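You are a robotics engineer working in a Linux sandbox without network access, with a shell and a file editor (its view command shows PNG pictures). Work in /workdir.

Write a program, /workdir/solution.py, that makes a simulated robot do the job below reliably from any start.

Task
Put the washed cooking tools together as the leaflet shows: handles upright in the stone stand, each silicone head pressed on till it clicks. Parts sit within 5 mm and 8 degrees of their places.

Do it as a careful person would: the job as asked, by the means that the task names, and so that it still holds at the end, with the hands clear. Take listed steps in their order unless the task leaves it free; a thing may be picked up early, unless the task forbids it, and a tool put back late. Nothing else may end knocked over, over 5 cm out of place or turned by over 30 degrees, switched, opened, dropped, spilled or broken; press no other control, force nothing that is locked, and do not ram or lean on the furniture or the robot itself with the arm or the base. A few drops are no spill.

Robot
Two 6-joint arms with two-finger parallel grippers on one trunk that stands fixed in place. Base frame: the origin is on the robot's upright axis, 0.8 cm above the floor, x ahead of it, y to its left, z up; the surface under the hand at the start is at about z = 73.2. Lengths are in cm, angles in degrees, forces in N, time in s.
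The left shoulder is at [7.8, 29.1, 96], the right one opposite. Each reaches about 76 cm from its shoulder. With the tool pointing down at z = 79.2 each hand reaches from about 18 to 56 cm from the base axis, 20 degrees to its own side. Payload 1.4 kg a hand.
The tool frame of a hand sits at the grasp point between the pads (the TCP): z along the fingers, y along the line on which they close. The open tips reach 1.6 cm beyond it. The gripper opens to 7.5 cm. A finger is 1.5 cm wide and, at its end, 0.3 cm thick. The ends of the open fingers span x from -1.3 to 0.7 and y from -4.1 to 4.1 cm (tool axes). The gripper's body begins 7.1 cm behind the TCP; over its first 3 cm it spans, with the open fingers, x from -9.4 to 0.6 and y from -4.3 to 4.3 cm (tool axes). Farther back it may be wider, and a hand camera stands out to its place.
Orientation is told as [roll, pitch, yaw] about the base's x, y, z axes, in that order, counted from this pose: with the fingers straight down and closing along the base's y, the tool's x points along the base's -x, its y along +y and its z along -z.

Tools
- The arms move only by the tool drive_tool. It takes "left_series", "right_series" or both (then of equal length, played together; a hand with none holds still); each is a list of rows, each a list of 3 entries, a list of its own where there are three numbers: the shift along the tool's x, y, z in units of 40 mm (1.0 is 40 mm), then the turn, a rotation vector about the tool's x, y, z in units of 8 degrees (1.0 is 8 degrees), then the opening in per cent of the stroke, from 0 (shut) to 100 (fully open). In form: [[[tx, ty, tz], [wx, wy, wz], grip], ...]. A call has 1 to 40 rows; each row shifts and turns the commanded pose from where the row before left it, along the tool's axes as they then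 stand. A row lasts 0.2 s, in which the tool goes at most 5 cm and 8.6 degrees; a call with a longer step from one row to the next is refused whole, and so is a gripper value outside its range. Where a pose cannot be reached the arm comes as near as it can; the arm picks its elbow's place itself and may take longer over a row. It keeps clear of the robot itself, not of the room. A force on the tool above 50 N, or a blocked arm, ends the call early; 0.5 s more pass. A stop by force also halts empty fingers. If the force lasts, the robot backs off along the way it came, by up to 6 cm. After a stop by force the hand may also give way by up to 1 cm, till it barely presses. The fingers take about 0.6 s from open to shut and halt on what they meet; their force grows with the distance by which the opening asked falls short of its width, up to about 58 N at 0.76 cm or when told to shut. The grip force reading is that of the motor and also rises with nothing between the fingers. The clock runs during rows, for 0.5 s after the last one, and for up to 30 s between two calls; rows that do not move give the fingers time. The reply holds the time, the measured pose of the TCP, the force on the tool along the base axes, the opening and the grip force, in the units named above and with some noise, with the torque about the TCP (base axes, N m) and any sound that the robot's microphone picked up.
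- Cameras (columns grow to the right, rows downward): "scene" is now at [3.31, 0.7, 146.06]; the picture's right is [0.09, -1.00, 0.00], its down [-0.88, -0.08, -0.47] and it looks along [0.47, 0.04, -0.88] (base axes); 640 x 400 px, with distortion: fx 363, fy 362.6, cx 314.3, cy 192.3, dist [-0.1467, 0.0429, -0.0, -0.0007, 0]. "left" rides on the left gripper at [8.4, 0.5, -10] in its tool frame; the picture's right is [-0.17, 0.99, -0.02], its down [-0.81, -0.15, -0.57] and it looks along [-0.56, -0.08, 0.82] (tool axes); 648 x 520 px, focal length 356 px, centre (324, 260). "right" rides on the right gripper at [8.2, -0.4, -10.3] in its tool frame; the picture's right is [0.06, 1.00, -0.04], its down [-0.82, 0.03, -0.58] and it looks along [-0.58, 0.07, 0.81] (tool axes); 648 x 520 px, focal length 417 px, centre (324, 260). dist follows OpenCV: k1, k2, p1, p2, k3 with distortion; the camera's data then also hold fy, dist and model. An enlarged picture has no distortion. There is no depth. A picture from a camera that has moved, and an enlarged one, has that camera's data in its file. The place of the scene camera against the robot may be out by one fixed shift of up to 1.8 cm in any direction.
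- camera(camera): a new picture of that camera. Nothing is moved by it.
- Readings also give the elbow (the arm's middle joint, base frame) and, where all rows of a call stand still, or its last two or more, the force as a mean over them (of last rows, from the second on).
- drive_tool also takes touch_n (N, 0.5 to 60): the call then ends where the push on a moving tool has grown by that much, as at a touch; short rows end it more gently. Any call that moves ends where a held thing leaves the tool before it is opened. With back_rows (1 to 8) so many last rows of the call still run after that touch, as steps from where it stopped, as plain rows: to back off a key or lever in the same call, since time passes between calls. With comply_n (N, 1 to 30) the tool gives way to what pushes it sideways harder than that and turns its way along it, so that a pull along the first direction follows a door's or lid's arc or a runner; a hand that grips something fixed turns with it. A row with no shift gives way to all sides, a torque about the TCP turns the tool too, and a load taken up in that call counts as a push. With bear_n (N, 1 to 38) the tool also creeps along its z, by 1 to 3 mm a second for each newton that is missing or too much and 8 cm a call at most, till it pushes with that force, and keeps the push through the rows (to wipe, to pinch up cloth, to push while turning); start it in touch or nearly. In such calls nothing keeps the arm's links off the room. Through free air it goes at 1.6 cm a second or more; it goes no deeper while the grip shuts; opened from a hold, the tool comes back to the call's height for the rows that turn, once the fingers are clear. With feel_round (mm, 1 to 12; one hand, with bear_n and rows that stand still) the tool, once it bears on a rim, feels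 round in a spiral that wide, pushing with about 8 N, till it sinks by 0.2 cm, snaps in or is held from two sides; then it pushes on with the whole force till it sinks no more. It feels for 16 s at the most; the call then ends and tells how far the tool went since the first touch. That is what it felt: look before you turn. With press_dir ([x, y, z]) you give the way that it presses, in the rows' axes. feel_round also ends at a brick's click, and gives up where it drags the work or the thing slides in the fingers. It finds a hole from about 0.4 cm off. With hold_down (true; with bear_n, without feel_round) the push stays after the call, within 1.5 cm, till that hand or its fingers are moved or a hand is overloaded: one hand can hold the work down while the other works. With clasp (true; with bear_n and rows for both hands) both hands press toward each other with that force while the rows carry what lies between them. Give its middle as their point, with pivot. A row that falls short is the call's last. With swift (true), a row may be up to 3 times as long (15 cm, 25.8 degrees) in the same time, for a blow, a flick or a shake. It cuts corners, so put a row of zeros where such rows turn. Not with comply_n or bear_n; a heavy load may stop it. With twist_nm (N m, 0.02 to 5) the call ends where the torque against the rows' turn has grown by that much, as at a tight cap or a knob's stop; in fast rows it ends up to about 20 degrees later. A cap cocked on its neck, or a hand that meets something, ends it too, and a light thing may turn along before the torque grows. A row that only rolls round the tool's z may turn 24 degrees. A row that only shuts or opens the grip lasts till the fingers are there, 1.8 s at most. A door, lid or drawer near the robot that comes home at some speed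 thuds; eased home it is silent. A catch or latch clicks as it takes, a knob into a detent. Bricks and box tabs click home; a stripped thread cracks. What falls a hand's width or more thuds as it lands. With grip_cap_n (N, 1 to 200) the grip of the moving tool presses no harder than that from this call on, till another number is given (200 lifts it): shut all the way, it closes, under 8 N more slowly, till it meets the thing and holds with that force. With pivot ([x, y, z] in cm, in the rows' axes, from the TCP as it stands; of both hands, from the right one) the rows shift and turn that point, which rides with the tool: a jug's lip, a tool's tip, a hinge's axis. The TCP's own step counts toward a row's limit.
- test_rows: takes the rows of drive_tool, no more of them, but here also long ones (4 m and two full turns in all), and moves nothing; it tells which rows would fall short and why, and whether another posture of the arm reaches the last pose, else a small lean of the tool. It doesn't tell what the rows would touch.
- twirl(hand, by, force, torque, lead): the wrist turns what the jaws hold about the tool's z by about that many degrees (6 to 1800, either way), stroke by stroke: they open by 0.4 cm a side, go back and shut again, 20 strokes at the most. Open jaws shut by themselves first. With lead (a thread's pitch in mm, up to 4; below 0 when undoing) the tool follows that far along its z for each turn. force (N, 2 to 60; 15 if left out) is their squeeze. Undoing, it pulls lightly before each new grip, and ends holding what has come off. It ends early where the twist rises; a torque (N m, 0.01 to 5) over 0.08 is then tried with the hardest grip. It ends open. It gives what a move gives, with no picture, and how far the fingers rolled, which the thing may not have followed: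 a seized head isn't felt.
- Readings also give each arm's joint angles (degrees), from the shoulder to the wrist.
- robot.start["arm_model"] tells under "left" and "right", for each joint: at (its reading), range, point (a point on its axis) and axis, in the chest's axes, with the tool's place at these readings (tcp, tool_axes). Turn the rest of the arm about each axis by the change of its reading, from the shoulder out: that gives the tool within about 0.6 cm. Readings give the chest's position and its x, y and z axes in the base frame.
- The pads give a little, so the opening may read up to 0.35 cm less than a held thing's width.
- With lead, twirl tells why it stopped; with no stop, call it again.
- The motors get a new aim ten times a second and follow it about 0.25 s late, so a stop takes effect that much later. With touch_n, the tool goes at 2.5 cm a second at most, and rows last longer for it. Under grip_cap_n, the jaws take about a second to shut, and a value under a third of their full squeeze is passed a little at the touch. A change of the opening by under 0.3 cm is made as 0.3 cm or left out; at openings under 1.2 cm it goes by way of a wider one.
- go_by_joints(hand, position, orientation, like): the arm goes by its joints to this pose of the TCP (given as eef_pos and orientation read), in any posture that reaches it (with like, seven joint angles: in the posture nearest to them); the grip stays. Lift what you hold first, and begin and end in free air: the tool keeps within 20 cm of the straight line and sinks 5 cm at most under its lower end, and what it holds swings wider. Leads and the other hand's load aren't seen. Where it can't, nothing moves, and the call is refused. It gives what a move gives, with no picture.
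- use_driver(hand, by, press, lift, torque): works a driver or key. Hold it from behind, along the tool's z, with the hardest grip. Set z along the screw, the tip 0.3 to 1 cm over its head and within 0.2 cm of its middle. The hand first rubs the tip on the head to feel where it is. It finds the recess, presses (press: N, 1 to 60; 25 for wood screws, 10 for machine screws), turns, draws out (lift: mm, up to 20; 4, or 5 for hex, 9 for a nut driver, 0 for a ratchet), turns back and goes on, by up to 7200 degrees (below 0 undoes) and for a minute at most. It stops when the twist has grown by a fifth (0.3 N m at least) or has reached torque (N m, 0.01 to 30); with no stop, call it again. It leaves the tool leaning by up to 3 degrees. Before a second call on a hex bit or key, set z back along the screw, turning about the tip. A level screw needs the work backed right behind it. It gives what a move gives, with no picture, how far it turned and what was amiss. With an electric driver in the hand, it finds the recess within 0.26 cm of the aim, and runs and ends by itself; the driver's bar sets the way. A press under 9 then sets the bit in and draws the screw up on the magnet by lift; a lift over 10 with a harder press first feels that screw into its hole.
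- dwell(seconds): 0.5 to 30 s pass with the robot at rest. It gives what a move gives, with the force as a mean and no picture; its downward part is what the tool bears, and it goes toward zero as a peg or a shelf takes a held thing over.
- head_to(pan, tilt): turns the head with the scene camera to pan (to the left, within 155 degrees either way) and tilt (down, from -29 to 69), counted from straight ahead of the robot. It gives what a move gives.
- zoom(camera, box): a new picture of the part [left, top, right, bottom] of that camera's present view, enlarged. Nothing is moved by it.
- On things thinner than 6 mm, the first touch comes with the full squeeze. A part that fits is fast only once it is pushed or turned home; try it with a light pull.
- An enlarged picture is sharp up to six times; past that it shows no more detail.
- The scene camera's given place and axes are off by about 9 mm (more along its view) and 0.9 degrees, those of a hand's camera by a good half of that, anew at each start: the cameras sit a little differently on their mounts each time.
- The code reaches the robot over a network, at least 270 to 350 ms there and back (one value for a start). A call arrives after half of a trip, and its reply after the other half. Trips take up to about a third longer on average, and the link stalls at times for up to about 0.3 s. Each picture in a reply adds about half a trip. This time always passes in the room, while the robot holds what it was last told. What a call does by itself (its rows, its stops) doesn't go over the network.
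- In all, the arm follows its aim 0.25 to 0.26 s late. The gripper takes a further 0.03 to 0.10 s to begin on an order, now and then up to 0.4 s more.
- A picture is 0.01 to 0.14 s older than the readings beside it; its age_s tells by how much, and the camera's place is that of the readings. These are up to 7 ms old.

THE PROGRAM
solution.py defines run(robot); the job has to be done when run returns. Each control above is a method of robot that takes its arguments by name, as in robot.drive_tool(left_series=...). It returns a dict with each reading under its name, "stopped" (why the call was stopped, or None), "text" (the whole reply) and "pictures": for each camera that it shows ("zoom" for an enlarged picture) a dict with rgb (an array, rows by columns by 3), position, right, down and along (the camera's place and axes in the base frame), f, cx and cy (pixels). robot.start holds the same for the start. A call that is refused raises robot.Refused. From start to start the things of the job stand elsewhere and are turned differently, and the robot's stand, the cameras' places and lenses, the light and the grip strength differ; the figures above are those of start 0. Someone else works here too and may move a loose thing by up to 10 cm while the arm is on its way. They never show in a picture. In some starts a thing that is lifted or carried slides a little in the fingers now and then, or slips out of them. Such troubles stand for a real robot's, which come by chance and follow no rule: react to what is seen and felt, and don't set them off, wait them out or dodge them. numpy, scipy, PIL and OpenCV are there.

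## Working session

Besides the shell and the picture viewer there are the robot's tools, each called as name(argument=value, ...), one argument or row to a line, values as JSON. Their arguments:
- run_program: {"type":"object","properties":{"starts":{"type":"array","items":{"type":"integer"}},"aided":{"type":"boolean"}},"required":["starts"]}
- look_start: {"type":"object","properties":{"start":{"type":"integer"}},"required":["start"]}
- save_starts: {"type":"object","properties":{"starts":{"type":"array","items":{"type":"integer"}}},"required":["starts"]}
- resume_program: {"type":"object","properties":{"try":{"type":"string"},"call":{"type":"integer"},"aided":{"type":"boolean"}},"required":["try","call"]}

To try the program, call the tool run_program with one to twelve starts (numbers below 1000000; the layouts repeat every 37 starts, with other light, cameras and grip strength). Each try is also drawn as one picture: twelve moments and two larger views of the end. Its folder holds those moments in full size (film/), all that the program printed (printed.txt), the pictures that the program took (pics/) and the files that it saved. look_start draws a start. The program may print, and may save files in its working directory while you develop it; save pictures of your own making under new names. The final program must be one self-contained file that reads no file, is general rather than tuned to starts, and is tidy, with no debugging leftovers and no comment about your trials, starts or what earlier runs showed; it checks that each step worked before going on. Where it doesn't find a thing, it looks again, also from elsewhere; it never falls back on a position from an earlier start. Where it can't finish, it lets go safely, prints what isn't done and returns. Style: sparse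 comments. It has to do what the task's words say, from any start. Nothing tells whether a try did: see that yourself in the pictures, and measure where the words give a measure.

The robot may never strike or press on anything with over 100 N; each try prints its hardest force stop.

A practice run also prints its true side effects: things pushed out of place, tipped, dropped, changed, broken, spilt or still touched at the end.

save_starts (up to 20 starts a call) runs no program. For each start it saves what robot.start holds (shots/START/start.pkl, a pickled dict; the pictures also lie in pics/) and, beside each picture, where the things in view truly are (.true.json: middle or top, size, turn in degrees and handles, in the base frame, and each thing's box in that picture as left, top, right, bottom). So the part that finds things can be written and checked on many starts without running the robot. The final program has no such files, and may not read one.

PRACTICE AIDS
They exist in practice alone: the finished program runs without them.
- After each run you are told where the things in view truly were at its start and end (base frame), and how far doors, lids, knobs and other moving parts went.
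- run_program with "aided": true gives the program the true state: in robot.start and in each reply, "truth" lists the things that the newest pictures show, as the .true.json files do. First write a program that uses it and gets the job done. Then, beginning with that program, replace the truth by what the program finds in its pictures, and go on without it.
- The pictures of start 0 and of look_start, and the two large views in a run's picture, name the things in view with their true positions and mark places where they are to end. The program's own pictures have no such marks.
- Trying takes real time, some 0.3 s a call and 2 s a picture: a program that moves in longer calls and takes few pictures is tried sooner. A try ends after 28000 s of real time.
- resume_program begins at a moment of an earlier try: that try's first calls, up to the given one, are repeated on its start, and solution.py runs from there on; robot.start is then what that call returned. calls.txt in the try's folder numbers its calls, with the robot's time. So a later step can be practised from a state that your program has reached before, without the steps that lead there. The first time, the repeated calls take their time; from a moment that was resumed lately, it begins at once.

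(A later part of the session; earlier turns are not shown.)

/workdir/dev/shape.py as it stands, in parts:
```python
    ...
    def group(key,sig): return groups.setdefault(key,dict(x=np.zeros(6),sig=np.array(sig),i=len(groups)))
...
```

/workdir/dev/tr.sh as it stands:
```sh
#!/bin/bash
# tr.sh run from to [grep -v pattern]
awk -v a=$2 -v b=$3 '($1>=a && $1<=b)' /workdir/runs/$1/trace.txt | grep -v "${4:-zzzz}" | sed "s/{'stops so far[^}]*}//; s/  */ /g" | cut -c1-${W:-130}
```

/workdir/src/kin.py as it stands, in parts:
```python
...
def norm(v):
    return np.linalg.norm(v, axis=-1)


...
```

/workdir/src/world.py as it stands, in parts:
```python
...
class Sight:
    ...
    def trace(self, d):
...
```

```bash
cd /workdir && W=125 sh dev/tr.sh 026_start77 672 701 "fit \|HOLD"; echo; W=125 sh dev/tr.sh 026_start62 501 529 "fit \|HOLD";echo;  W=125 sh dev/tr.sh 026_start78 496 526 "fit \|HOLD"
```

```text
 672 1044 AT stand [44.59 8.8 77.97] -154.0
 672 1044 LEAN handle 2 [ 0. -0.7] z 0.02
 672 1044 MISS blue [0.02 0. 2.25] [-1.4 0.4 1.1] doubt 0.047
 672 1044 PRESS blue
 673 1048 . r 1 [34.8 2.8 94. ] lag [-0.14 0.35 0.45 1.11 3.08 -0.03] F [0.8, 0.3, 4.9] g 2.48 
 674 1049 . r 1 [34.9 2.7 93.9] lag [-0.1 0.44 0.39 1.66 3.82 -0.24] F [-3.0, 0.5, 6.8] g 2.48 
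 675 1050 . r 1 [34.9 2.6 93.6] lag [-0.06 0.3 0.39 2.05 4.64 -0.19] F [-0.5, -0.7, 7.0] g 2.48 
 676 1051 . r 1 [34.9 2.6 93.5] lag [-0.03 0.4 0.73 1.6 5.07 0.11] F [-2.3, 0.4, 7.1] g 2.48 
 677 1052 . r 1 [34.9 2.6 93.3] lag [-0.03 0.55 0.45 2.66 5.85 -0.05] F [0.4, -0.5, 9.4] g 2.48 
 678 1053 . r 1 [34.9 2.6 93.2] lag [-0.01 0.7 0.21 3.47 6.85 -0.25] F [0.9, 1.4, 11.0] g 2.48 
 679 1054 . r 1 [34.8 2.7 93.2] lag [-0.05 0.75 0.3 3.83 7.83 -0.13] F [0.8, 0.6, 11.8] g 2.48 
 680 1056 . r 1 [34.8 2.6 93. ] lag [-0.03 0.74 0.43 3.78 8.58 0.08] F [-2.1, 0.3, 11.0] g 2.48 
 681 1057 . r 1 [34.9 2.5 92.6] lag [0.01 0.67 0.64 3.4 8.74 0.17] F [-1.8, -0.2, 11.3] g 2.48 
 682 1058 . r 1 [34.9 2.6 92.5] lag [-0.12 1.13 0.36 4.03 9.01 -0.17] F [-1.9, -0.8, 13.1] g 2.48 
 683 1059 . r 1 [35. 2.6 92.4] lag [-0.03 1.18 0.61 4.04 9.86 -0.23] F [-2.2, -0.7, 14.3] g 2.48 
 684 1060 . r 1 [35. 2.6 92.3] lag [ 0.06 1.1 0.81 4.5 10.78 -0.12] F [-1.8, 0.6, 16.6] g 2.48 
 685 1061 . r 1 [34.8 2.6 92.3] lag [-0.01 1.44 0.32 5.6 11.86 -0.49] F [0.5, -0.3, 18.1] g 2.48 
 686 1062 . r 1 [34.9 2.7 92.2] lag [-0.1 1.32 0.76 5.5 12.79 -0.43] F [-2.2, 0.4, 19.0] g 2.48 
 687 1063 . r 1 [34.9 2.5 92.1] lag [ 0.08 1.25 0.73 5.88 13.93 -0.33] F [-1.4, 0.6, 21.0] g 2.48 
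 688 1064 . r 1 [34.8 2.6 92. ] lag [-0.02 1.36 0.7 6.11 14.97 -0.32] F [-0.1, 0.2, 21.1] g 2.48 
 689 1066 . r 1 [34.9 2.5 91.9] lag [ 0.04 1.34 0.87 6.19 15.99 -0.29] F [-2.1, 0.4, 22.2] g 2.48 
 690 1067 . r 1 [34.9 2.6 91.8] lag [ 0.02 1.3 0.88 6.59 16.99 -0.58] F [-0.1, 0.6, 22.9] g 2.48 
 691 1068 . r 1 [34.8 2.5 91.6] lag [-0.02 1.34 0.86 6.7 17.96 -0.5 ] F [-0.9, -0.1, 22.8] g 2.48 
 692 1069 . r 1 [34.9 2.5 91.5] lag [-0.04 1.34 0.89 6.9 18.85 -0.69] F [-1.5, 0.5, 22.9] g 2.48 
 693 1070 . r 1 [34.9 2.5 91.4] lag [-0.08 1.38 1.18 6.58 19.75 -0.53] F [-1.2, -0.1, 26.2] g 2.48 
 694 1073 . r 13 [34.8 2.9 92.6] lag [-0.03 0.33 -0.13 1.46 1.06 0.08] F [2.2, -0.2, 2.8] g 2.48 GAP 0.2 -1.0@12 -1.0 
 695 1075 . r 3 [34.8 2.9 92.7] lag [ 0.02 0.15 -0.05 -0.18 -0.1 0.1 ] F [2.7, -0.3, 2.4] g 2.48 
 695 1075 STAND_UP blue
 696 1076 . r 2 [35. 2.6 92.6] lag [-0. 0.2 -0.11 0.08 -0.39 -0.25] F [-0.4, -1.2, 2.9] g 2.48 
 696 1076 LET_GO blue
 697 1078 . r 2 [35. 2.5 92.6] lag [ 0.04 0.06 -0.13 0.2 -0.25 0.04] F [-3.4, -1.4, 1.0] g 4.72 
 698 1080 . r 7 [35.7 -0.9 94.6] lag [-0.3 -0.11 0.14 0.1 -0.64 -0.44] F [0.0, 0.9, -2.3] g 4.72 
 701 1080 AT stand [44.59 8.82 77.97] -154.0
 701 1080 LEAN handle 2 [-0.1 -0.4] z 0.02
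 701 1080 LEAN handle 2 [-0.1 -0.2] z 0.03
 701 1080 MISS blue [-0.01 -0.01 0.64] [-1. 1.1 0. ] doubt 0.036
 701 1080 TROUBLE blue is not home yet
 701 1080 WITHDRAW

 501 788 AT stand [48.5 9.93 76.84] -97.0
 501 788 LEAN handle 3 [-0.7 0.4] z -0.18
 501 788 MISS green [-0.02 -0.02 1.85] [-0.1 1.2 -0.4] doubt 0.046
 501 788 PRESS green
 502 791 . r 1 [47.9 7.8 99.3] lag [ 0.12 0.29 0.17 1.47 0.83 -0.12] F [-0.2, -0.4, 3.4] g 0.42 
 503 792 . r 1 [48. 7.8 99.2] lag [ 0.17 0.9 -0.85 3.12 1.21 -0.05] F [5.3, 3.3, 6.7] g 0.42 
 504 793 . r 1 [47.8 7.7 99.2] lag [0.14 0.33 0.69 2.28 1.39 0.12] F [4.7, 2.9, 8.8] g 0.42 
 505 795 . r 1 [47.9 7.7 99. ] lag [0.18 0.7 0.11 3.28 1.78 0.09] F [3.2, 2.2, 9.2] g 0.42 
 506 796 . r 1 [47.8 7.5 98.7] lag [0.31 0.75 0.1 3.12 2.03 0.13] F [-6.0, -3.7, 2.6] g 0.42 
 507 797 . r 1 [47.8 7.7 98.5] lag [0.17 0.61 0.55 2.93 2.08 0.23] F [-5.4, -3.0, 4.8] g 0.42 
 508 798 . r 1 [48.1 7.8 98.4] lag [0.14 0.54 0.84 3.82 2.13 0.28] F [3.2, 2.8, 11.0] g 0.42 
 509 799 . r 1 [47.8 7.8 98.4] lag [ 0.05 1.41 -0.56 5.64 2.37 0.24] F [3.3, 1.4, 12.4] g 0.42 
 510 800 . r 1 [47.8 7.6 98.3] lag [0.07 1.22 0.25 5.22 2.44 0.19] F [-3.5, -1.9, 9.0] g 0.42 
 511 801 . r 1 [47.9 7.6 98.2] lag [0.23 1.26 0.43 5.65 2.67 0.21] F [-3.9, -2.9, 11.1] g 0.42 
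 512 802 . r 1 [47.9 7.7 98.1] lag [ 0.17 1.75 -0.26 6.93 2.91 0.42] F [2.0, 0.7, 15.0] g 0.42 
 513 804 . r 1 [47.9 7.8 98. ] lag [0.16 1.3 0.83 7.01 3.16 0.33] F [-3.6, -2.7, 13.1] g 0.42 
 514 805 . r 1 [47.8 7.6 98. ] lag [ 0.24 1.92 -0.05 8.24 3.49 0.36] F [0.8, 0.7, 17.3] g 0.42 
 515 806 . r 1 [47.9 7.6 97.8] lag [0.25 1.57 0.73 8.45 3.68 0.38] F [0.1, -0.8, 17.9] g 0.42 
 516 807 . r 1 [47.8 7.6 97.7] lag [0.29 1.48 1.09 8.8 4.04 0.39] F [-2.1, -1.5, 17.8] g 0.42 
 517 808 . r 1 [47.7 7.5 97.6] lag [0.3 1.98 0.3 9.77 4.35 0.58] F [0.4, 0.5, 22.3] g 0.42 
 518 809 . r 1 [47.7 7.6 97.5] lag [0.19 1.76 1.17 9.67 4.47 0.51] F [0.1, -0.4, 22.7] g 0.42 
 519 810 . r 1 [47.8 7.6 97.4] lag [ 0.18 1.88 1.07 10.52 4.63 0.54] F [0.8, 0.9, 21.1] g 0.42 
 520 812 . r 1 [47.7 7.5 97.1] lag [ 0.19 1.82 1.02 10.95 4.72 0.57] F [0.8, 1.4, 21.6] g 0.42 
 521 813 . r 1 [46.6 7.3 95.9] lag [0.04 1.41 0.53 9.39 6.28 0.67] F [0.6, 4.1, 13.6] g 0.38 
 522 815 . r 9 [47.4 8.2 97.7] lag [ 0.21 1.45 -0.76 3.19 0.95 0.15] F [0.0, 0.1, 9.1] g 0.38 
 523 817 . r 4 [47.7 8.1 98. ] lag [ 0.24 0.69 -0.94 1.13 0.09 0.04] F [3.8, 2.2, 4.7] g 0.38 
 524 818 . r 2 [47.7 8. 98.1] lag [ 0.16 0.24 -0.25 -0.06 -0.05 0.01] F [-3.4, -2.1, -1.6] g 0.38 
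 524 818 STAND_UP green
 524 818 LET_GO green
 525 820 . r 2 [47.7 7.9 98. ] lag [ 0.25 0.69 -1.29 0.77 0.03 -0. ] F [4.0, 2.6, 2.2] g 2.09 
 526 823 . r 8 [ 47.2 3. 102.1] lag [ 0.1 -0.2 -0.22 0.33 -0.01 -0.29] F [-2.7, -0.4, -3.4] g 2.09 
 529 823 AT stand [48.5 9.93 76.84] -97.1
 529 823 LEAN handle 3 [-0. 0.8] z -0.18
 529 823 LEAN handle 3 [0.1 0.8] z -0.18
 529 823 MISS green [-0.01 0.01 0.45] [1.9 1.4 0.7] doubt 0.036
 529 823 TROUBLE green is not home yet
 529 823 WITHDRAW
 529 823 CATCH_UP

 496 744 AT stand [48.37 9.32 78.27] -34.5
 496 744 LEAN handle 2 [-0. -0.4] z 0.05
 496 744 MISS green [0.03 0.01 2.18] [-0.3 0.2 -0.2] doubt 0.044
 496 744 PRESS green
 497 746 . l 1 [ 49.4 8. 103.2] lag [-0.13 0.07 -0.17 0.18 -0.26 -0.12] F [2.8, -1.2, 1.0] g 0.44 
 498 748 . l 1 [ 49.3 8. 103.1] lag [-0.04 0.21 0.05 0.46 -0.11 -0.08] F [-3.2, 0.1, 0.1] g 0.44 
 499 749 . l 1 [ 49.4 8. 102.9] lag [ 0.03 0.41 -0.15 1.4 0.14 -0.07] F [-5.5, 1.4, -1.1] g 0.44 
 500 750 . l 1 [ 49.4 8. 102.8] lag [0.07 0.52 0.06 1.97 0.25 0.08] F [-4.8, 1.3, 0.6] g 0.44 
 501 751 . l 1 [ 49.5 7.9 102.7] lag [0.01 0.34 0.58 2.59 0.4 0.14] F [-3.6, 1.5, 3.6] g 0.44 
 502 752 . l 1 [ 49.5 7.9 102.6] lag [-0.02 0.5 0.39 3.84 0.37 0.06] F [0.3, -1.2, 4.7] g 0.44 
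 503 753 . l 1 [ 49.3 8. 102.3] lag [-0.03 0.55 0.33 4.48 0.34 0.04] F [2.7, -1.1, 7.1] g 0.44 
 504 754 . l 1 [ 49.3 8. 102.1] lag [0. 0.64 0.19 5.47 0.41 0.08] F [0.6, -0.7, 6.5] g 0.44 
 505 755 . l 1 [ 49.4 8. 102. ] lag [0.04 0.68 0.32 6.4 0.51 0.11] F [-1.7, 0.7, 7.6] g 0.44 
 506 756 . l 1 [ 49.4 7.9 101.8] lag [-0. 0.21 1.27 6.56 0.61 0.13] F [-2.6, 0.6, 7.1] g 0.44 
 507 758 . l 2 [ 49.2 8.1 101.7] lag [0.01 0.85 0.53 8.05 0.56 0.11] F [2.6, -1.2, 12.7] g 0.44 
 508 759 . l 1 [ 49.1 7.9 101.7] lag [-0.09 1.13 0.46 8.92 0.83 0.19] F [0.8, -0.3, 13.8] g 0.44 
 509 760 . l 1 [ 49.2 8.1 101.6] lag [-0.03 1.16 0.73 9.63 0.82 0.1 ] F [-1.9, 0.5, 14.2] g 0.44 
 510 761 . l 1 [ 49.3 8.2 101.5] lag [ 0.19 1.14 1. 10.35 1.02 0.13] F [-3.0, 0.6, 14.1] g 0.44 
 511 762 . l 1 [ 49.1 8.1 101.4] lag [ 0.16 1.49 0.6 11.41 1.15 0.17] F [0.2, 0.5, 16.6] g 0.44 
 512 763 . l 1 [ 49.1 8. 101.3] lag [ 0.07 1.25 1.28 11.71 1.21 0.22] F [-2.1, 0.2, 16.9] g 0.44 
 513 764 . l 1 [ 49.1 8.2 101. ] lag [ 0.11 1.37 1.14 12.58 1.12 0.3 ] F [-1.4, 0.5, 18.4] g 0.44 
 514 765 . l 1 [ 49. 8.3 100.8] lag [ 0.22 1.48 1.02 13.19 1.12 0.33] F [0.2, 0.5, 19.1] g 0.44 
 515 766 . l 1 [ 49. 8.4 100.5] lag [ 0.22 1.34 1.48 13.04 0.6 0.42] F [1.0, 2.3, 19.4] g 0.44 
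 516 767 . l 1 [ 48.8 8.4 100.2] lag [ 0.26 1.6 1.38 13.23 0.22 0.5 ] F [-1.3, 2.0, 21.0] g 0.44 
 517 768 . l 1 [49.2 9. 99.6] lag [ 0.39 1.37 1.49 13.3 -2.03 0.62] F [0.7, 3.1, 17.9] g 0.44 
 518 771 . l 10 [ 50.9 8.2 101.7] lag [-0.06 0.6 0.48 3.9 -0.02 -0.12] F [0.4, -0.4, 10.5] g 0.44 GAP 0.0 -0.6@3 -0.2 
 519 773 . l 5 [ 50.9 8.1 102. ] lag [-0.11 0.25 -0.04 -0.09 -0.02 -0.12] F [0.1, -0.7, 3.0] g 0.44 
 519 773 STAND_UP green
 520 775 . l 5 [ 49.4 7.8 102. ] lag [ 0. -0.29 0.6 -0.51 0.58 -0.15] F [4.9, -2.8, 2.0] g 0.44 
 521 776 . l 1 [ 49.5 8. 102. ] lag [-0.11 -0.16 0.35 -0.19 0.12 -0.32] F [3.6, -2.5, 2.4] g 0.44 
 521 776 LET_GO green
 522 777 . l 2 [ 49.5 8. 102. ] lag [ 0.02 -0.18 0.37 -0.22 0.25 -0.3 ] F [2.8, -0.6, 0.9] g 2.13 
 523 780 . l 7 [ 46.1 9.9 105.5] lag [-0.22 -0.24 0.35 0.2 -0.2 -0.25] F [4.4, -2.5, 1.7] g 2.13 
 526 780 AT stand [48.39 9.32 78.26] -34.5
 526 780 LEAN handle 2 [-0.1 0.1] z 0.06
 526 780 LEAN handle 2 [-0.1 0.2] z 0.06
 526 780 MISS green [ 0.01 -0.01 0.8 ] [-1.7 -2.4 0.2] doubt 0.037
 526 780 TROUBLE green is not home yet
 526 780 WITHDRAW
```

```bash
cd /workdir && cat > dev/p4.py <<'E'
import glob,re,sys,collections
import numpy as np
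rows=[]
for f in sorted(sum([glob.glob('runs/%s*/trace.txt'%a) for a in sys.argv[1:]],[])):
    g=None;cur=None;st=None;done=set();pend=None
    for l in open(f):
        m=re.search(r'TAKE (\w+) (pink|green|yellow|blue) (\S+)',l)
        if m: g=m.groups()
        m=re.search(r'AT stand \[(.*?)\]',l)
        if m:
            p=np.array(m.group(1).split(),float)
            if pend: pend['moved']=np.linalg.norm(p-st);pend=None
            st=p
        m=re.search(r'PRESS (pink|green|yellow|blue)',l)
        if m and m.group(1) not in done: cur=dict(run=f[5:-10],call=l.split()[0],name=m.group(1),g=g[2],F=[],lag=[],snap=None,moved=0)
        if cur and ' . ' in l:
            cur['F'].append(float(re.search(r'F \[.*?, .*?, (.*?)\]',l).group(1)));cur['lag'].append(np.array(re.search(r'lag \[(.*?)\]',l).group(1).split(),float))
            if "'snap'" in l: cur['snap']=cur['F'][-1];done.add(cur['name'])
        if cur and 'LET_GO' in l: rows.append(cur);pend=cur;cur=None
T=collections.defaultdict(list)
for r in rows:
    if not r['F']: continue
    T[r['name'],r['g'].split('/')[0]].append(r)
for k in sorted(T):
    ok=sorted(round(max(r['F'])) for r in T[k] if r['snap'] is not None)
    print(k,'ok',len(ok),'hard',[x for x in ok if x>16],'FAIL',['%s@%s %s F%.0f L%.0f'%(r['run'].replace('_start','_'),r['call'],r['g'].split('/')[1],max(r['F']),abs(np.array(r['lag']))[:,3:].max()) for r in T[k] if r['snap'] is None],'MOVED',[(r['run'],round(r['moved'],1)) for r in T[k] if r['moved']>.25])
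E
python dev/p4.py 020 021 022 023 024 025 026; ls runs | cut -c1-3 | uniq -c | tr '\n' ' '
```

```text
('blue', 't5.7') ok 5 hard [20, 22] FAIL [] MOVED []
('blue', 'w0.8') ok 1 hard [24] FAIL [] MOVED []
('blue', 'w0.9') ok 3 hard [21, 22, 23] FAIL ['026_77@672 60u F26 L20'] MOVED []
('blue', 'w1.0') ok 2 hard [24] FAIL [] MOVED [('025_start25', np.float64(0.3))]
('blue', 'w1.1') ok 3 hard [22, 22, 23] FAIL [] MOVED [('024_start46', np.float64(0.3))]
('blue', 'w1.2') ok 4 hard [18, 22, 23] FAIL [] MOVED []
('blue', 'w1.3') ok 1 hard [] FAIL [] MOVED []
('blue', 'w1.5') ok 1 hard [20] FAIL [] MOVED []
('blue', 'w3.9') ok 3 hard [22] FAIL [] MOVED []
('blue', 'w4.1') ok 2 hard [17, 22] FAIL [] MOVED []
('blue', 'w4.3') ok 1 hard [23] FAIL [] MOVED []
('blue', 'w4.5') ok 1 hard [20] FAIL [] MOVED []
('blue', 'w4.6') ok 3 hard [20, 21, 29] FAIL [] MOVED []
('blue', 'w6.4') ok 13 hard [17, 18, 19, 19, 20, 20, 20, 21, 22, 22] FAIL [] MOVED [('026_start58', np.float64(0.5))]
('blue', 'w6.8') ok 1 hard [21] FAIL [] MOVED []
('green', 't5.7') ok 10 hard [17, 18, 20, 21, 22, 23, 25] FAIL [] MOVED []
('green', 't6.7') ok 20 hard [19, 21, 22, 23, 23] FAIL [] MOVED []
('green', 't7.7') ok 9 hard [17, 18, 20, 20, 22, 24] FAIL [] MOVED []
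('green', 'to5.7') ok 1 hard [24] FAIL [] MOVED []
('green', 'to5.8') ok 1 hard [] FAIL [] MOVED []
('green', 'to8.1') ok 1 hard [] FAIL ['026_62@501 45d F23 L11', '026_78@496 45d F21 L13', '026_80@465 45d F21 L18', '026_80@550 45d F16 L12', '026_80@607 45d F18 L15'] MOVED [('026_start80', np.float64(3.1)), ('026_start80', np.float64(2.4))]
('green', 'w0.8') ok 1 hard [20] FAIL [] MOVED []
('green', 'w0.9') ok 3 hard [22, 24] FAIL [] MOVED []
('green', 'w1.2') ok 1 hard [] FAIL [] MOVED []
('pink', 't1.2') ok 3 hard [17, 19] FAIL [] MOVED []
('pink', 't5.7') ok 13 hard [17, 19, 20, 20, 21, 21, 22] FAIL [] MOVED []
('pink', 't6.7') ok 10 hard [19, 20, 20, 22, 23] FAIL [] MOVED []
('pink', 't6.9') ok 1 hard [] FAIL [] MOVED []
('pink', 't7.7') ok 2 hard [] FAIL [] MOVED []
('pink', 'w0.8') ok 3 hard [18, 21, 22] FAIL [] MOVED []
('pink', 'w0.9') ok 1 hard [] FAIL [] MOVED []
('pink', 'w6.0') ok 15 hard [19, 19, 20, 21, 22, 22] FAIL [] MOVED []
('yellow', 't5.7') ok 7 hard [21, 22] FAIL [] MOVED []
('yellow', 't6.7') ok 4 hard [17, 20] FAIL [] MOVED []
('yellow', 't7.7') ok 3 hard [17, 19] FAIL [] MOVED []
('yellow', 'w0.8') ok 5 hard [20, 22] FAIL ['025_22@585 75d F19 L20'] MOVED []
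('yellow', 'w0.9') ok 1 hard [20] FAIL [] MOVED []
('yellow', 'w1.0') ok 4 hard [17, 21, 22, 23] FAIL [] MOVED []
('yellow', 'w1.1') ok 3 hard [20, 21, 22] FAIL [] MOVED []
('yellow', 'w1.2') ok 2 hard [20] FAIL [] MOVED []
('yellow', 'w1.4') ok 1 hard [] FAIL [] MOVED []
('yellow', 'w4.7') ok 8 hard [19, 20, 20, 21, 21, 23] FAIL [] MOVED []
('yellow', 'w6.0') ok 7 hard [17, 22, 23] FAIL [] MOVED []
('yellow', 'w7.3') ok 1 hard [20] FAIL [] MOVED []
      1 002       1 003       1 004       3 005       1 006       2 007       1 008       1 009      10 010       3 011       1 012       2 013       1 014       1 015       4 016       8 017       8 018       4 019       1 020       8 021       8 022       1 023      12 024       8 025      12 026 
```

```bash
cd /workdir && for s in 61 59 81 58; do echo == $s; grep "TROUBLE" runs/026_start$s/trace.txt | sed 's/  */ /g' | cut -c1-120; done; ls dev; cat dev/ed.py
```

```text
== 61
 148 270 TROUBLE handle 2 is not home yet
 192 343 TROUBLE not where it was: handle 3
== 59
 157 281 TROUBLE handle 2 has slid in the fingers
 180 318 TROUBLE the fingers met something short of handle 2
 203 354 TROUBLE handle 2 has slid in the fingers
 303 498 TROUBLE handle 4 has slid in the fingers
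 383 606 TROUBLE handle 1 has slid in the fingers
 618 943 TROUBLE yellow has slid in the fingers
 719 1074 TROUBLE no free way for the right arm
== 81
 364 555 TROUBLE handle 1 did not go in
== 58
 87 215 TROUBLE stopped in row 9 (left hand): the held thing left the tool
 468 789 TROUBLE pink has slid in the fingers
 547 909 TROUBLE green has slid in the fingers
 746 1197 TROUBLE stopped in row 5 (right hand): the held thing left the tool
__pycache__
a1.py
a10.py
a11.py
a2.py
a3.py
a4.py
a5.py
a6.py
a7.py
a8.py
a9.py
b1.py
b2.py
b3.py
build.py
cal0.py
cal1.py
cal2.py
col.py
dbg.py
e1.py
e2.py
e3.py
e4.py
e5.py
e6.py
ed.py
exp_base.py
fing.py
harness.py
kin0.py
lag.py
lag2.py
lag3.py
lowfits.py
mc.py
mock0.py
mock1.py
mock2.py
mont.py
osc.py
p1.py
p2.py
p3.py
p4.py
reach.py
rk.py
rp.py
shape.py
snap.sh
sol_dev.py
t1.py
t2.py
t3.py
t4.py
t5.py
t6.py
t7.py
t8.py
tab.py
tr.sh
w1.pkl
w3.pkl
w4.pkl
w7.pkl
w8.pkl
w9.pkl
wrap.py
def sub(path,a,b):
    path='/workdir/'+path;s=open(path).read();assert s.count(a)==1,(path,a,s.count(a));open(path,'w').write(s.replace(a,b))
def cut(path,a,b,new):
    path='/workdir/'+path;s=open(path).read();i=s.index(a);j=s.index(b,i) if b else len(s);open(path,'w').write(s[:i]+new+s[j:])
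```

```bash
cd /workdir && W=135 sh dev/tr.sh 026_start61 128 148 "fit \|HOLD\|AT "; echo; W=135 sh dev/tr.sh 026_start59 700 730 "fit \|AT \|LEAN";echo;  W=135 sh dev/tr.sh 026_start81 290 375 "fit \|AT \|LEAN\| \. "
```

```text
 128 248 MISS handle 2 [-0.09 0.05 4.07] [-0.2 0.2 -0.7] doubt 0.055
 129 250 . l 1 [46.2 -7.4 92.6] lag [-0.02 -0.06 -0.15 -0.37 0.21 0.37] F [-1.8, 1.1, 1.6] g 1.92 
 130 252 . l 1 [46.2 -7.4 92.5] lag [-0.05 0.22 -0.07 -0.97 0.21 0.42] F [0.1, 0.1, 2.1] g 1.92 
 131 253 . l 1 [46.4 -7.4 92.3] lag [ 0.07 -0.04 -0.06 -0.24 0.1 0.38] F [-1.9, 0.4, -0.7] g 1.92 
 132 254 . l 1 [46.2 -7.4 92.2] lag [ 0.01 0.08 -0.03 -0.5 0.15 0.39] F [0.8, 0.0, 0.9] g 1.92 
 133 255 . l 1 [46.2 -7.4 91.9] lag [ 0.01 0.04 -0.09 -0.4 0.24 0.39] F [0.1, 1.0, 2.2] g 1.92 
 134 256 . l 1 [46.2 -7.4 91.8] lag [-0.12 0.1 -0.01 -0.35 0.02 0.2 ] F [-2.6, 2.1, 4.4] g 1.92 
 135 257 . l 1 [46.2 -7.3 91.7] lag [-0.09 0.29 0.07 -0.5 0.05 0.22] F [-1.1, 2.3, 5.4] g 1.92 
 136 258 . l 1 [46.2 -7.4 91.7] lag [-0.11 0.28 0.19 -0.17 0.05 0.13] F [-2.4, 2.1, 5.1] g 1.92 
 137 259 . l 1 [46.2 -7.3 91.7] lag [-0.04 0.28 0.15 0.44 0.2 0.09] F [-0.9, 1.2, 1.6] g 1.92 
 140 259 MISS handle 2 [-0.09 0.09 2.94] [0.8 0.1 0. ] doubt 0.065
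 140 259 PRESS handle 2
 141 263 . l 7 [46.3 -7.8 91.4] lag [-0.21 0.82 0.01 4.24 0.2 -0.54] F [-6.1, 4.6, 9.0] g 1.89 
 142 265 . l 5 [46.1 -7.8 91.4] lag [-0.13 0.03 -0.2 -0.03 0.15 -0.03] F [0.4, 0.3, -1.0] g 1.89 
 142 265 STAND_UP handle 2
 143 266 . l 2 [46.3 -7.6 91.4] lag [-0.21 0.19 0.02 -0.47 -0.29 0.61] F [1.5, -2.1, -0.2] g 1.89 
 143 266 LET_GO handle 2
 144 268 . l 2 [46.3 -7.6 91.4] lag [-0.27 -0.05 0.02 -0.02 -0.45 0.6 ] F [-0.5, -0.4, 2.6] g 3.59 
 145 270 . l 5 [44.2 -5. 90.7] lag [-0.09 -0.19 0.06 -0.4 -0.17 0.2 ] F [2.3, -1.5, -2.6] g 3.59 
 148 270 LEAN handle 2 [-0.5 1. ] z 0.92
 148 270 MISS handle 2 [ 0.06 -0.16 0.92] [-1. -0.6 -5.3] doubt 0.061
 148 270 TROUBLE handle 2 is not home yet
 148 270 WITHDRAW
 148 270 CATCH_UP

 700 1054 . r 1 [44.8 17.2 98.8] lag [-0.21 -0.35 0.58 0.68 -0.5 0.43] F [1.4, 1.0, 0.4] g 3.29 
 701 1055 . r 1 [44.9 17.2 98.7] lag [-0.11 -0.26 1.14 -0.37 -0.54 -0.7 ] F [-1.8, -5.8, 1.6] g 3.29 
 702 1056 . r 1 [44.9 17.3 98.6] lag [-0.09 -0.21 0.57 2.44 -0.41 0.96] F [-3.1, -6.4, 4.0] g 3.29 
 703 1057 . r 1 [44.8 17.3 98.4] lag [-0.15 -0.18 0.3 3.85 -0.32 1.51] F [0.3, 1.4, 4.4] g 3.29 
 704 1058 . r 1 [44.8 17.3 98.2] lag [-0.16 -0.16 0.88 2.23 -0.38 0.4 ] F [0.8, 2.7, 3.8] g 3.29 
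 705 1059 . r 1 [44.8 17.2 97.9] lag [-0.12 -0.05 1.07 1.5 -0.4 -0.23] F [-3.2, -6.1, 6.4] g 3.29 
 706 1060 . r 1 [44.8 17.3 97.9] lag [-0.13 0.18 1.35 0.8 -0.44 -0.75] F [-0.1, -0.2, 6.5] g 3.29 
 707 1061 . r 1 [44.9 17.4 97.8] lag [-0.1 0.23 1.47 1.58 -0.35 -0.91] F [0.3, 0.7, 8.7] g 3.29 
 708 1062 . r 1 [44.9 17.4 97.7] lag [-0.11 0.04 2.02 2.18 -0.36 -0.91] F [-1.2, -1.8, 7.9] g 3.29 
 709 1064 . r 1 [44.8 17.2 97.6] lag [-0.1 0.12 1.8 3.73 -0.46 -0.33] F [-1.9, -5.1, 9.1] g 3.29 
 710 1064 . r 1 [44.8 17.3 97.5] lag [-0.17 0.03 1.94 5.04 -0.53 0.27] F [-2.6, -4.5, 11.5] g 3.29 
 711 1066 . r 1 [44.8 17.3 97.4] lag [-0.17 0.21 1.92 5.26 -0.45 -0.14] F [0.3, 1.0, 12.6] g 3.29 
 712 1067 . r 1 [44.8 17.2 97. ] lag [-0.15 0.13 1.85 5.82 -0.49 0.15] F [-0.5, -1.5, 12.3] g 3.29 
 713 1068 . r 1 [44.8 17.2 96.8] lag [-0.07 0.3 2.4 3.99 -0.33 -1.04] F [-1.5, -3.1, 12.9] g 3.29 
 714 1069 . r 1 [44.7 17.2 96.5] lag [-0.14 0.42 2.16 4.26 -0.28 -1.11] F [-2.0, -3.7, 13.4] g 3.29 {'heard': 'snap'} 
 715 1071 . r 6 [44.8 17.4 96.9] lag [-0.04 -0.01 0.4 0.39 -0.13 0.24] F [-0.1, -0.5, 3.5] g 3.29 
 715 1071 STAND_UP yellow
 715 1071 LET_GO yellow
 716 1072 . r 2 [44.8 17.4 96.8] lag [-0.07 -0.25 0.3 1.75 -0.17 1.49] F [-0.8, -0.1, 0.9] g 5.0 
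 717 1074 . r 6 [41. 18.6 96.6] lag [ 0.03 -1.13 0.31 3.97 -0. 3.22] F [-0.6, -1.4, -0.8] g 5.0 
 719 1074 MISS yellow [ 0.01 -0.01 0.17] [ 0.7 -0.3 -0.2] doubt 0.036
 719 1074 PICK blue
 719 1074 TROUBLE no free way for the right arm
 719 1074 WITHDRAW
 719 1074 CATCH_UP
 723 1074 PICK blue
 724 1092 . r 31 [ 31. -41.9 99.8] lag [-0.11 0.34 -0.78 0.64 0.04 -0.49] F [1.3, 0.4, -1.3] g 5.0 GAP -0.1 -0.1@0 6.0 
 726 1095 . r 2 [ 31. -41.8 99.8] lag [-0.29 0.36 -0.84 0.69 -0.08 -0.56] F [2.1, -1.1, 1.3] g 4.48 
 726 1095 TAKE right blue w0.8/75u
 727 1099 . r 16 [ 39.6 -25.2 83.2] lag [-0.54 0.2 -0.46 0.41 -0.33 -1.18] F [-1.3, -1.1, 0.6] g 4.48 GAP 6.0 4.3@15 4.3 
 730 1102 . r 3 [ 40.4 -24.9 83.2] lag [-0.39 0.22 -0.7 1.1 0.31 -0.4 ] F [-3.5, -0.6, 0.1] g 4.48 

 294 480 HOLD [-0.02 -0. 0.06] [ 0.7 -0.5 -0.3]
 298 484 HOLD [-0.02 0.01 0.1 ] [ 1.4 -0.6 -0.4]
 305 495 GRIP width 1.16 read 1.05 force 60
 310 499 HOLD [-0.02 0.01 0.19] [-0.3 0.1 -1.5]
 310 499 PASS_ON handle 1
 310 499 ENTER handle 1
 313 508 WATCH left
 317 512 HOLD [0.02 0.01 0.1 ] [ 0.1 0.1 -0.5]
 317 512 MISS handle 1 [ 0.31 -0.44 5.62] [-0.2 -0.3 -1.3] doubt 0.039
 321 515 HOLD [0.05 0.01 0.06] [ 0.2 0. -0.1]
 321 515 MISS handle 1 [0.09 0.02 3.8 ] [-0. -0. -0.5] doubt 0.035
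 330 524 HOLD [-0.08 0.01 -0.33] [ 0.4 -0.1 0.5]
 330 524 MISS handle 1 [-0.1 0.07 2.9 ] [ 0.3 -0.1 -0.9] doubt 0.040
 334 527 HOLD [0.04 0.01 0.07] [0.3 0.1 0.6]
 334 527 MISS handle 1 [-0.23 0.03 3.77] [ 0.2 -0.2 -0.9] doubt 0.038
 338 530 HOLD [0.04 0.01 0.05] [0.3 0.1 0.6]
 338 530 MISS handle 1 [-0.04 0.09 3.7 ] [ 0.2 -0.4 -0.8] doubt 0.034
 347 538 HOLD [-0.05 -0. -0.21] [ 0.3 -0.1 0.8]
 347 538 MISS handle 1 [-0.04 -0.03 2.87] [ 0.1 0.2 -0.1] doubt 0.041
 351 542 HOLD [ 0.04 -0.01 0.07] [0.4 0.1 0.8]
 351 542 MISS handle 1 [-0.15 -0.12 3.95] [ 0.1 0.1 -0.1] doubt 0.038
 355 545 HOLD [ 0.03 -0. 0.07] [0.3 0. 0.8]
 355 545 MISS handle 1 [-0.04 -0.07 3.78] [ 0.2 -0. -0.2] doubt 0.034
 363 552 HOLD [-0.05 -0. -0.27] [0.4 0. 1. ]
 363 552 MISS handle 1 [ 0.05 -0.06 2.94] [-0.1 -0. -0.2] doubt 0.040
 364 555 TROUBLE handle 1 did not go in
 364 555 WITHDRAW
 366 558 CATCH_UP
 370 558 PASS_ON handle 1
 370 558 ENTER handle 1
 373 567 WATCH left
```

```bash
cd /workdir && cat dev/mock1.py; head -30 dev/mock2.py
```

```text
from dbg import *
from route import *
import json
def mock(s):
    d=pickle.load(open(f'shots/{s}/start.pkl','rb'));w=World(d);th={}
    for c in ['scene','left','right']:
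        for t in json.load(open(f'shots/{s}/pics/000_{c}.true.json'))['things']: th[(t['name'],tuple(t['centre']))]=t
    th=list(th.values());S=[t for t in th if 'stand' in t['name']][0];k=S['size'][0]/30;w.value['scale'][0]=k
    w.put('stand',pose(turn(UP,S['yaw']%180-180),S['centre'][:2]+[S['foot_top_z'][1]]),.1,.1);hs=iter(HANDLES)
    w.put('leaflet',pose(turn(UP,-90),[max(68,S['centre'][0]+abs(np.cos(np.radians(S['yaw'])))*15+13),S['centre'][1],w.table+13.2]),.1,.1)
    for t in th:
        n=t['name'].split()[0];T=pose(turn(UP,t['yaw'])@turn(AHEAD,t['tilt']),t['centre'])
        if n=='pegged': w.put('board',pose(T[:3,:3],t['centre'][:2]+[w.table+1.2*k]),.1,.1)
        if n=='beech': w.put(next(hs),pose(turn(UP,t['yaw'])@turn(AHEAD,-90),t['centre']),.1,.1)
        if n in HEADS: w.put(n,T,.1,.1)
    w.joints=dict(PARKED);return w
def seat(w,name,i):
    k=w.scale;h=(SHAPES[HANDLES[0]].length/2-HOLE_DEPTH) if name in HANDLES else SHAPES[HANDLES[0]].length-HOLE_DEPTH-TENON+SHAPES[name].length/2
    return w.place('stand')@shift((SHAPES['stand'].holes[i]+UP*h)*k)
def desc(w,n,g):
    T=g.pose;return '%s%.1f/%.0f%s'%('wt'[int(abs(T[1,1])>.7)]+'o'*int(abs(apply(T,[-.3,0,.3])[0])>.9),apply(T,[-.3,0,.3])[2]/w.scale+SHAPES[n].length/2,np.degrees(np.arccos(np.clip(-T[2,2],-1,1))),'du'[int(T[2,0]>0)])
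if __name__=='__main__':
  for s in sys.argv[1:]:
    w=mock(s);H=apply(w.place('stand'),SHAPES['stand'].holes);order=[0,1,2,3][::1 if H[0,0]>H[3,0] else -1];o=[];t=time.time()
    for name,i in zip(HANDLES+HEADS,order*2):
        if name not in w.holder: o.append('-');continue
        for ease in (0,1):
            r=Router(w,name,seat(w,name,i),ease);f=r.first_grasp()
            if f: break
        if not f: o.append('%s FAIL(%d,%s)'%(name[:3],len(r.picks((0,0))),[sum(np.isfinite([r.ending(h,g) for g in r.grasps])) for h in SIDE]))
        else:
            c,h,g=f;txt='%s%s %.1f %s:%s'%(name[:1],'!'*ease,c,h[0].upper(),desc(w,name,g))
            while True:
                c,nx=r.onward(h,g,1)
                if not np.isfinite(c): c,nx=r.onward(h,g,2)
                if nx is None: break
                h=OTHER[h];g=nx[1];txt+='>'+desc(w,name,g)
            o.append(txt)
        w.put(name,seat(w,name,i),.1,.1)
    print(s,'%.0fs'%(time.time()-t),' | '.join(o),flush=True)
import sys;sys.path[:0]=['/workdir/src','/workdir/dev']
from mock1 import *
import route
def chain(w,name,S):
    for ease in (0,1):
        r=Router(w,name,S,ease);f=r.first_grasp()
        if f: break
    if not f: return 50,'%s FAIL(%d,%s)'%(name[:3],len(r.picks((0,0))),[sum(np.isfinite([r.ending(h,g) for g in r.grasps])) for h in SIDE])
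    c,h,g=f;c0=c+3*ease;txt='%s%s %.1f %s:%s'%(name[:1],'!'*ease,c,h[0].upper(),desc(w,name,g))
    while True:
        c,nx=r.onward(h,g,1)
        if not np.isfinite(c): c,nx=r.onward(h,g,2)
        if nx is None: break
        h=OTHER[h];g=nx[1];txt+='>'+desc(w,name,g)
    return c0,txt
if __name__=='__main__':
  if sys.argv[1]=='noedge':
    route.HOLDS['pink']=route.HOLDS['green']=HEAD_HOLDS;sys.argv.pop(1)
  for s in sys.argv[1:]:
    w0=mock(s);T=w0.place('stand')
    print(s,'stand',T[:2,3].round(),'yaw %.0f'%np.degrees(np.arctan2(T[1,0],T[0,0])),'k %.2f'%w0.scale,' '.join('%s%s'%(n[0],w0.place(n)[:2,3].round()) for n in HEADS if n in w0.holder))
    for i,n in enumerate(HANDLES): w0.put(n,seat(w0,n,i),.1,.1)
    for order in ([0,1,2,3],[3,2,1,0]):
        w=copy.deepcopy(w0);o=[];tot=0
        for name,i in zip(HEADS,order):
            if name in w.holder:
                c,t=chain(w,name,seat(w,name,i));o.append(t);tot+=c
            w.put(name,seat(w,name,i),.1,.1)
        print('   %5.1f'%tot,' | '.join(o),flush=True)
```

```bash
cd /workdir && W=135 sh dev/tr.sh 026_start81 338 347 "AT \|LEAN"; W=135 sh dev/tr.sh 026_start81 373 400 "fit \|AT \|LEAN"; ls runs/026_start81/fits | grep "^034"; ls runs/026_start61/fits | grep "^014"; grep -n "HOLE\|def \|^class" src/shapes.py
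```

```text
 338 530 fit handle 1 r115:0.87 s87:1.00 l162:0.98 S3
 338 530 HOLD [0.04 0.01 0.05] [0.3 0.1 0.6]
 338 530 fit stand r69:0.99 s62:0.93 l73:0.83 S3
 338 530 MISS handle 1 [-0.04 0.09 3.7 ] [ 0.2 -0.4 -0.8] doubt 0.034
 339 533 . r 1 [35.5 -6.4 93.4] lag [ 0.09 -0.19 0.14 -0.35 -0.31 -0.48] F [3.8, 3.8, 0.8] g 1.04 
 340 534 . r 1 [35.5 -6.2 93.4] lag [ 0.15 0.1 0.14 -0.42 -0.24 -0.32] F [-1.3, -0.9, -0.2] g 1.04 
 341 535 . r 1 [35.5 -6.1 93.2] lag [-0.04 0.15 0.2 -0.44 -0.26 -0.3 ] F [-2.3, -1.9, 0.2] g 1.04 
 342 536 . r 1 [35.5 -6.1 93. ] lag [-0.08 0.02 0.45 -0.56 -0.27 -0.35] F [0.1, 0.1, 0.1] g 1.04 
 343 537 . r 1 [35.5 -6.1 92.7] lag [-0.09 -0.19 0.53 -0.54 -0.28 -0.46] F [0.6, 0.9, 1.0] g 1.04 
 344 538 . r 1 [35.5 -6.1 92.5] lag [-0.17 -0.14 0.45 -0.5 -0.27 -0.44] F [1.1, -0.3, 1.7] g 1.04 
 347 538 fit handle 1 r76:0.92 s44:1.00 l114:0.99 S3
 347 538 HOLD [-0.05 -0. -0.21] [ 0.3 -0.1 0.8]
 347 538 fit stand r70:0.99 s51:0.93 l59:0.80 S3
 347 538 MISS handle 1 [-0.04 -0.03 2.87] [ 0.1 0.2 -0.1] doubt 0.041
 373 567 . r 4 [35.3 -6.3 95.1] lag [-0.27 0.18 -0.1 -0.03 -0.17 -0.45] F [0.2, -0.1, 2.3] g 1.04 
 373 567 WATCH left
 374 571 . l 14 [31.4 8. 88. ] lag [-0.12 0.16 -0.17 0.27 -0.65 -0.64] F [1.9, 1.0, 0.4] g 7.5 GAP 6.1 6.1@0 6.9 
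 377 571 HOLD [0.07 0. 0.02] [0.4 0.1 0.8]
 377 571 MISS handle 1 [ 0.38 -0.09 5.14] [ 0.2 -0.5 0. ] doubt 0.040
 378 574 . r 3 [35.6 -6.4 93.7] lag [ 0.1 -0.04 0.17 -0.33 -0.04 -0.23] F [2.5, 2.7, 1.5] g 1.04 
 381 574 HOLD [ 0.03 -0. 0.04] [0.3 0. 0.8]
 381 574 MISS handle 1 [0.11 0.1 3.8 ] [ 0. -0.3 -0.2] doubt 0.035
 382 577 . r 1 [35.6 -6.3 93.6] lag [ 0.1 0.24 -0.05 -0.18 -0.06 -0.13] F [0.2, 0.8, 1.1] g 1.04 
 383 578 . r 1 [35.6 -6.3 93.3] lag [ 0.04 0.3 -0.32 0.03 -0.05 -0.09] F [1.0, 0.2, 1.7] g 1.04 
 384 580 . r 1 [35.7 -6.2 93. ] lag [-0.01 0.16 -0.11 0.06 -0.08 -0.13] F [-0.1, -0.8, 1.2] g 1.04 
 385 581 . r 1 [35.6 -6.3 92.8] lag [ 0.03 0.01 -0.08 -0.03 -0.05 -0.2 ] F [1.7, 1.0, 1.9] g 1.04 
 386 582 . r 1 [35.6 -6.2 92.6] lag [ 0.02 0.09 0.01 -0.1 -0.08 -0.2 ] F [-3.1, -2.8, 0.4] g 1.04 
 387 583 . r 1 [35.6 -6.2 92.5] lag [-0.08 0.17 0.05 -0.21 -0.08 -0.2 ] F [0.9, 0.0, 0.7] g 1.04 
 390 583 HOLD [-0.08 -0.01 -0.3 ] [ 0.4 -0.1 0.9]
 390 583 MISS handle 1 [-0.02 0.06 2.94] [ 0.2 -0. -0.1] doubt 0.043
 391 586 . r 3 [35.6 -6.2 93.8] lag [-0.02 -0.16 -0.27 0.42 -0. -0.02] F [0.6, 1.1, -0.2] g 1.04 
 394 586 HOLD [ 0.01 -0.01 0.07] [0.2 0.1 0.7]
 394 586 MISS handle 1 [-0.01 0.05 3.79] [ 0.1 -0.2 0.1] doubt 0.039
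 395 589 . r 1 [35.5 -6.2 93.6] lag [-0.03 -0.36 0.33 -0.27 -0.01 0.14] F [2.1, 2.2, 1.4] g 1.04 
 398 589 HOLD [ 0.03 -0.02 0.01] [0.2 0.1 0.6]
 398 589 MISS handle 1 [0.11 0.07 3.68] [ 0.2 -0.4 0.2] doubt 0.034
 399 592 . r 1 [35.5 -6.2 93.6] lag [-0.03 -0.26 0.41 -0.73 -0.06 0.17] F [-2.1, -2.0, -0.5] g 1.04 
 400 593 . r 1 [35.6 -6.1 93.5] lag [-0.01 -0.05 0.2 -0.52 -0.02 0.09] F [1.3, 0.7, 1.6] g 1.04 
0347_handle1.jpg
0347_stand.jpg
0140_handle2.jpg
0140_stand.jpg
0148_handle2.jpg
0148_stand.jpg
22:TENON, HOLE_DEPTH, PITCH, STAND_HEIGHT, BOARD_HEIGHT = 2.78, 3.4, 7.2, 4.2, 1.2
31:def beads(first, last, radius, count):
35:def carry(T, spheres):
47:def gripper_spheres(opening, lens):
54:class Shape:
57:    def __init__(self, colour, vertices, pieces=None, boxes=(), scaled=True):
63:    def contour(self, view, T):
88:def ring(z, width, thickness, squareness):
93:class Part(Shape):
96:    def __init__(self, colour):
114:    def section(self, z):
118:class Stand(Shape):
121:    def __init__(self):
128:    def contour(self, view, T):
143:class Fingers(Shape):
144:    def __init__(self, opening):
151:    def contour(self, view, T):
```

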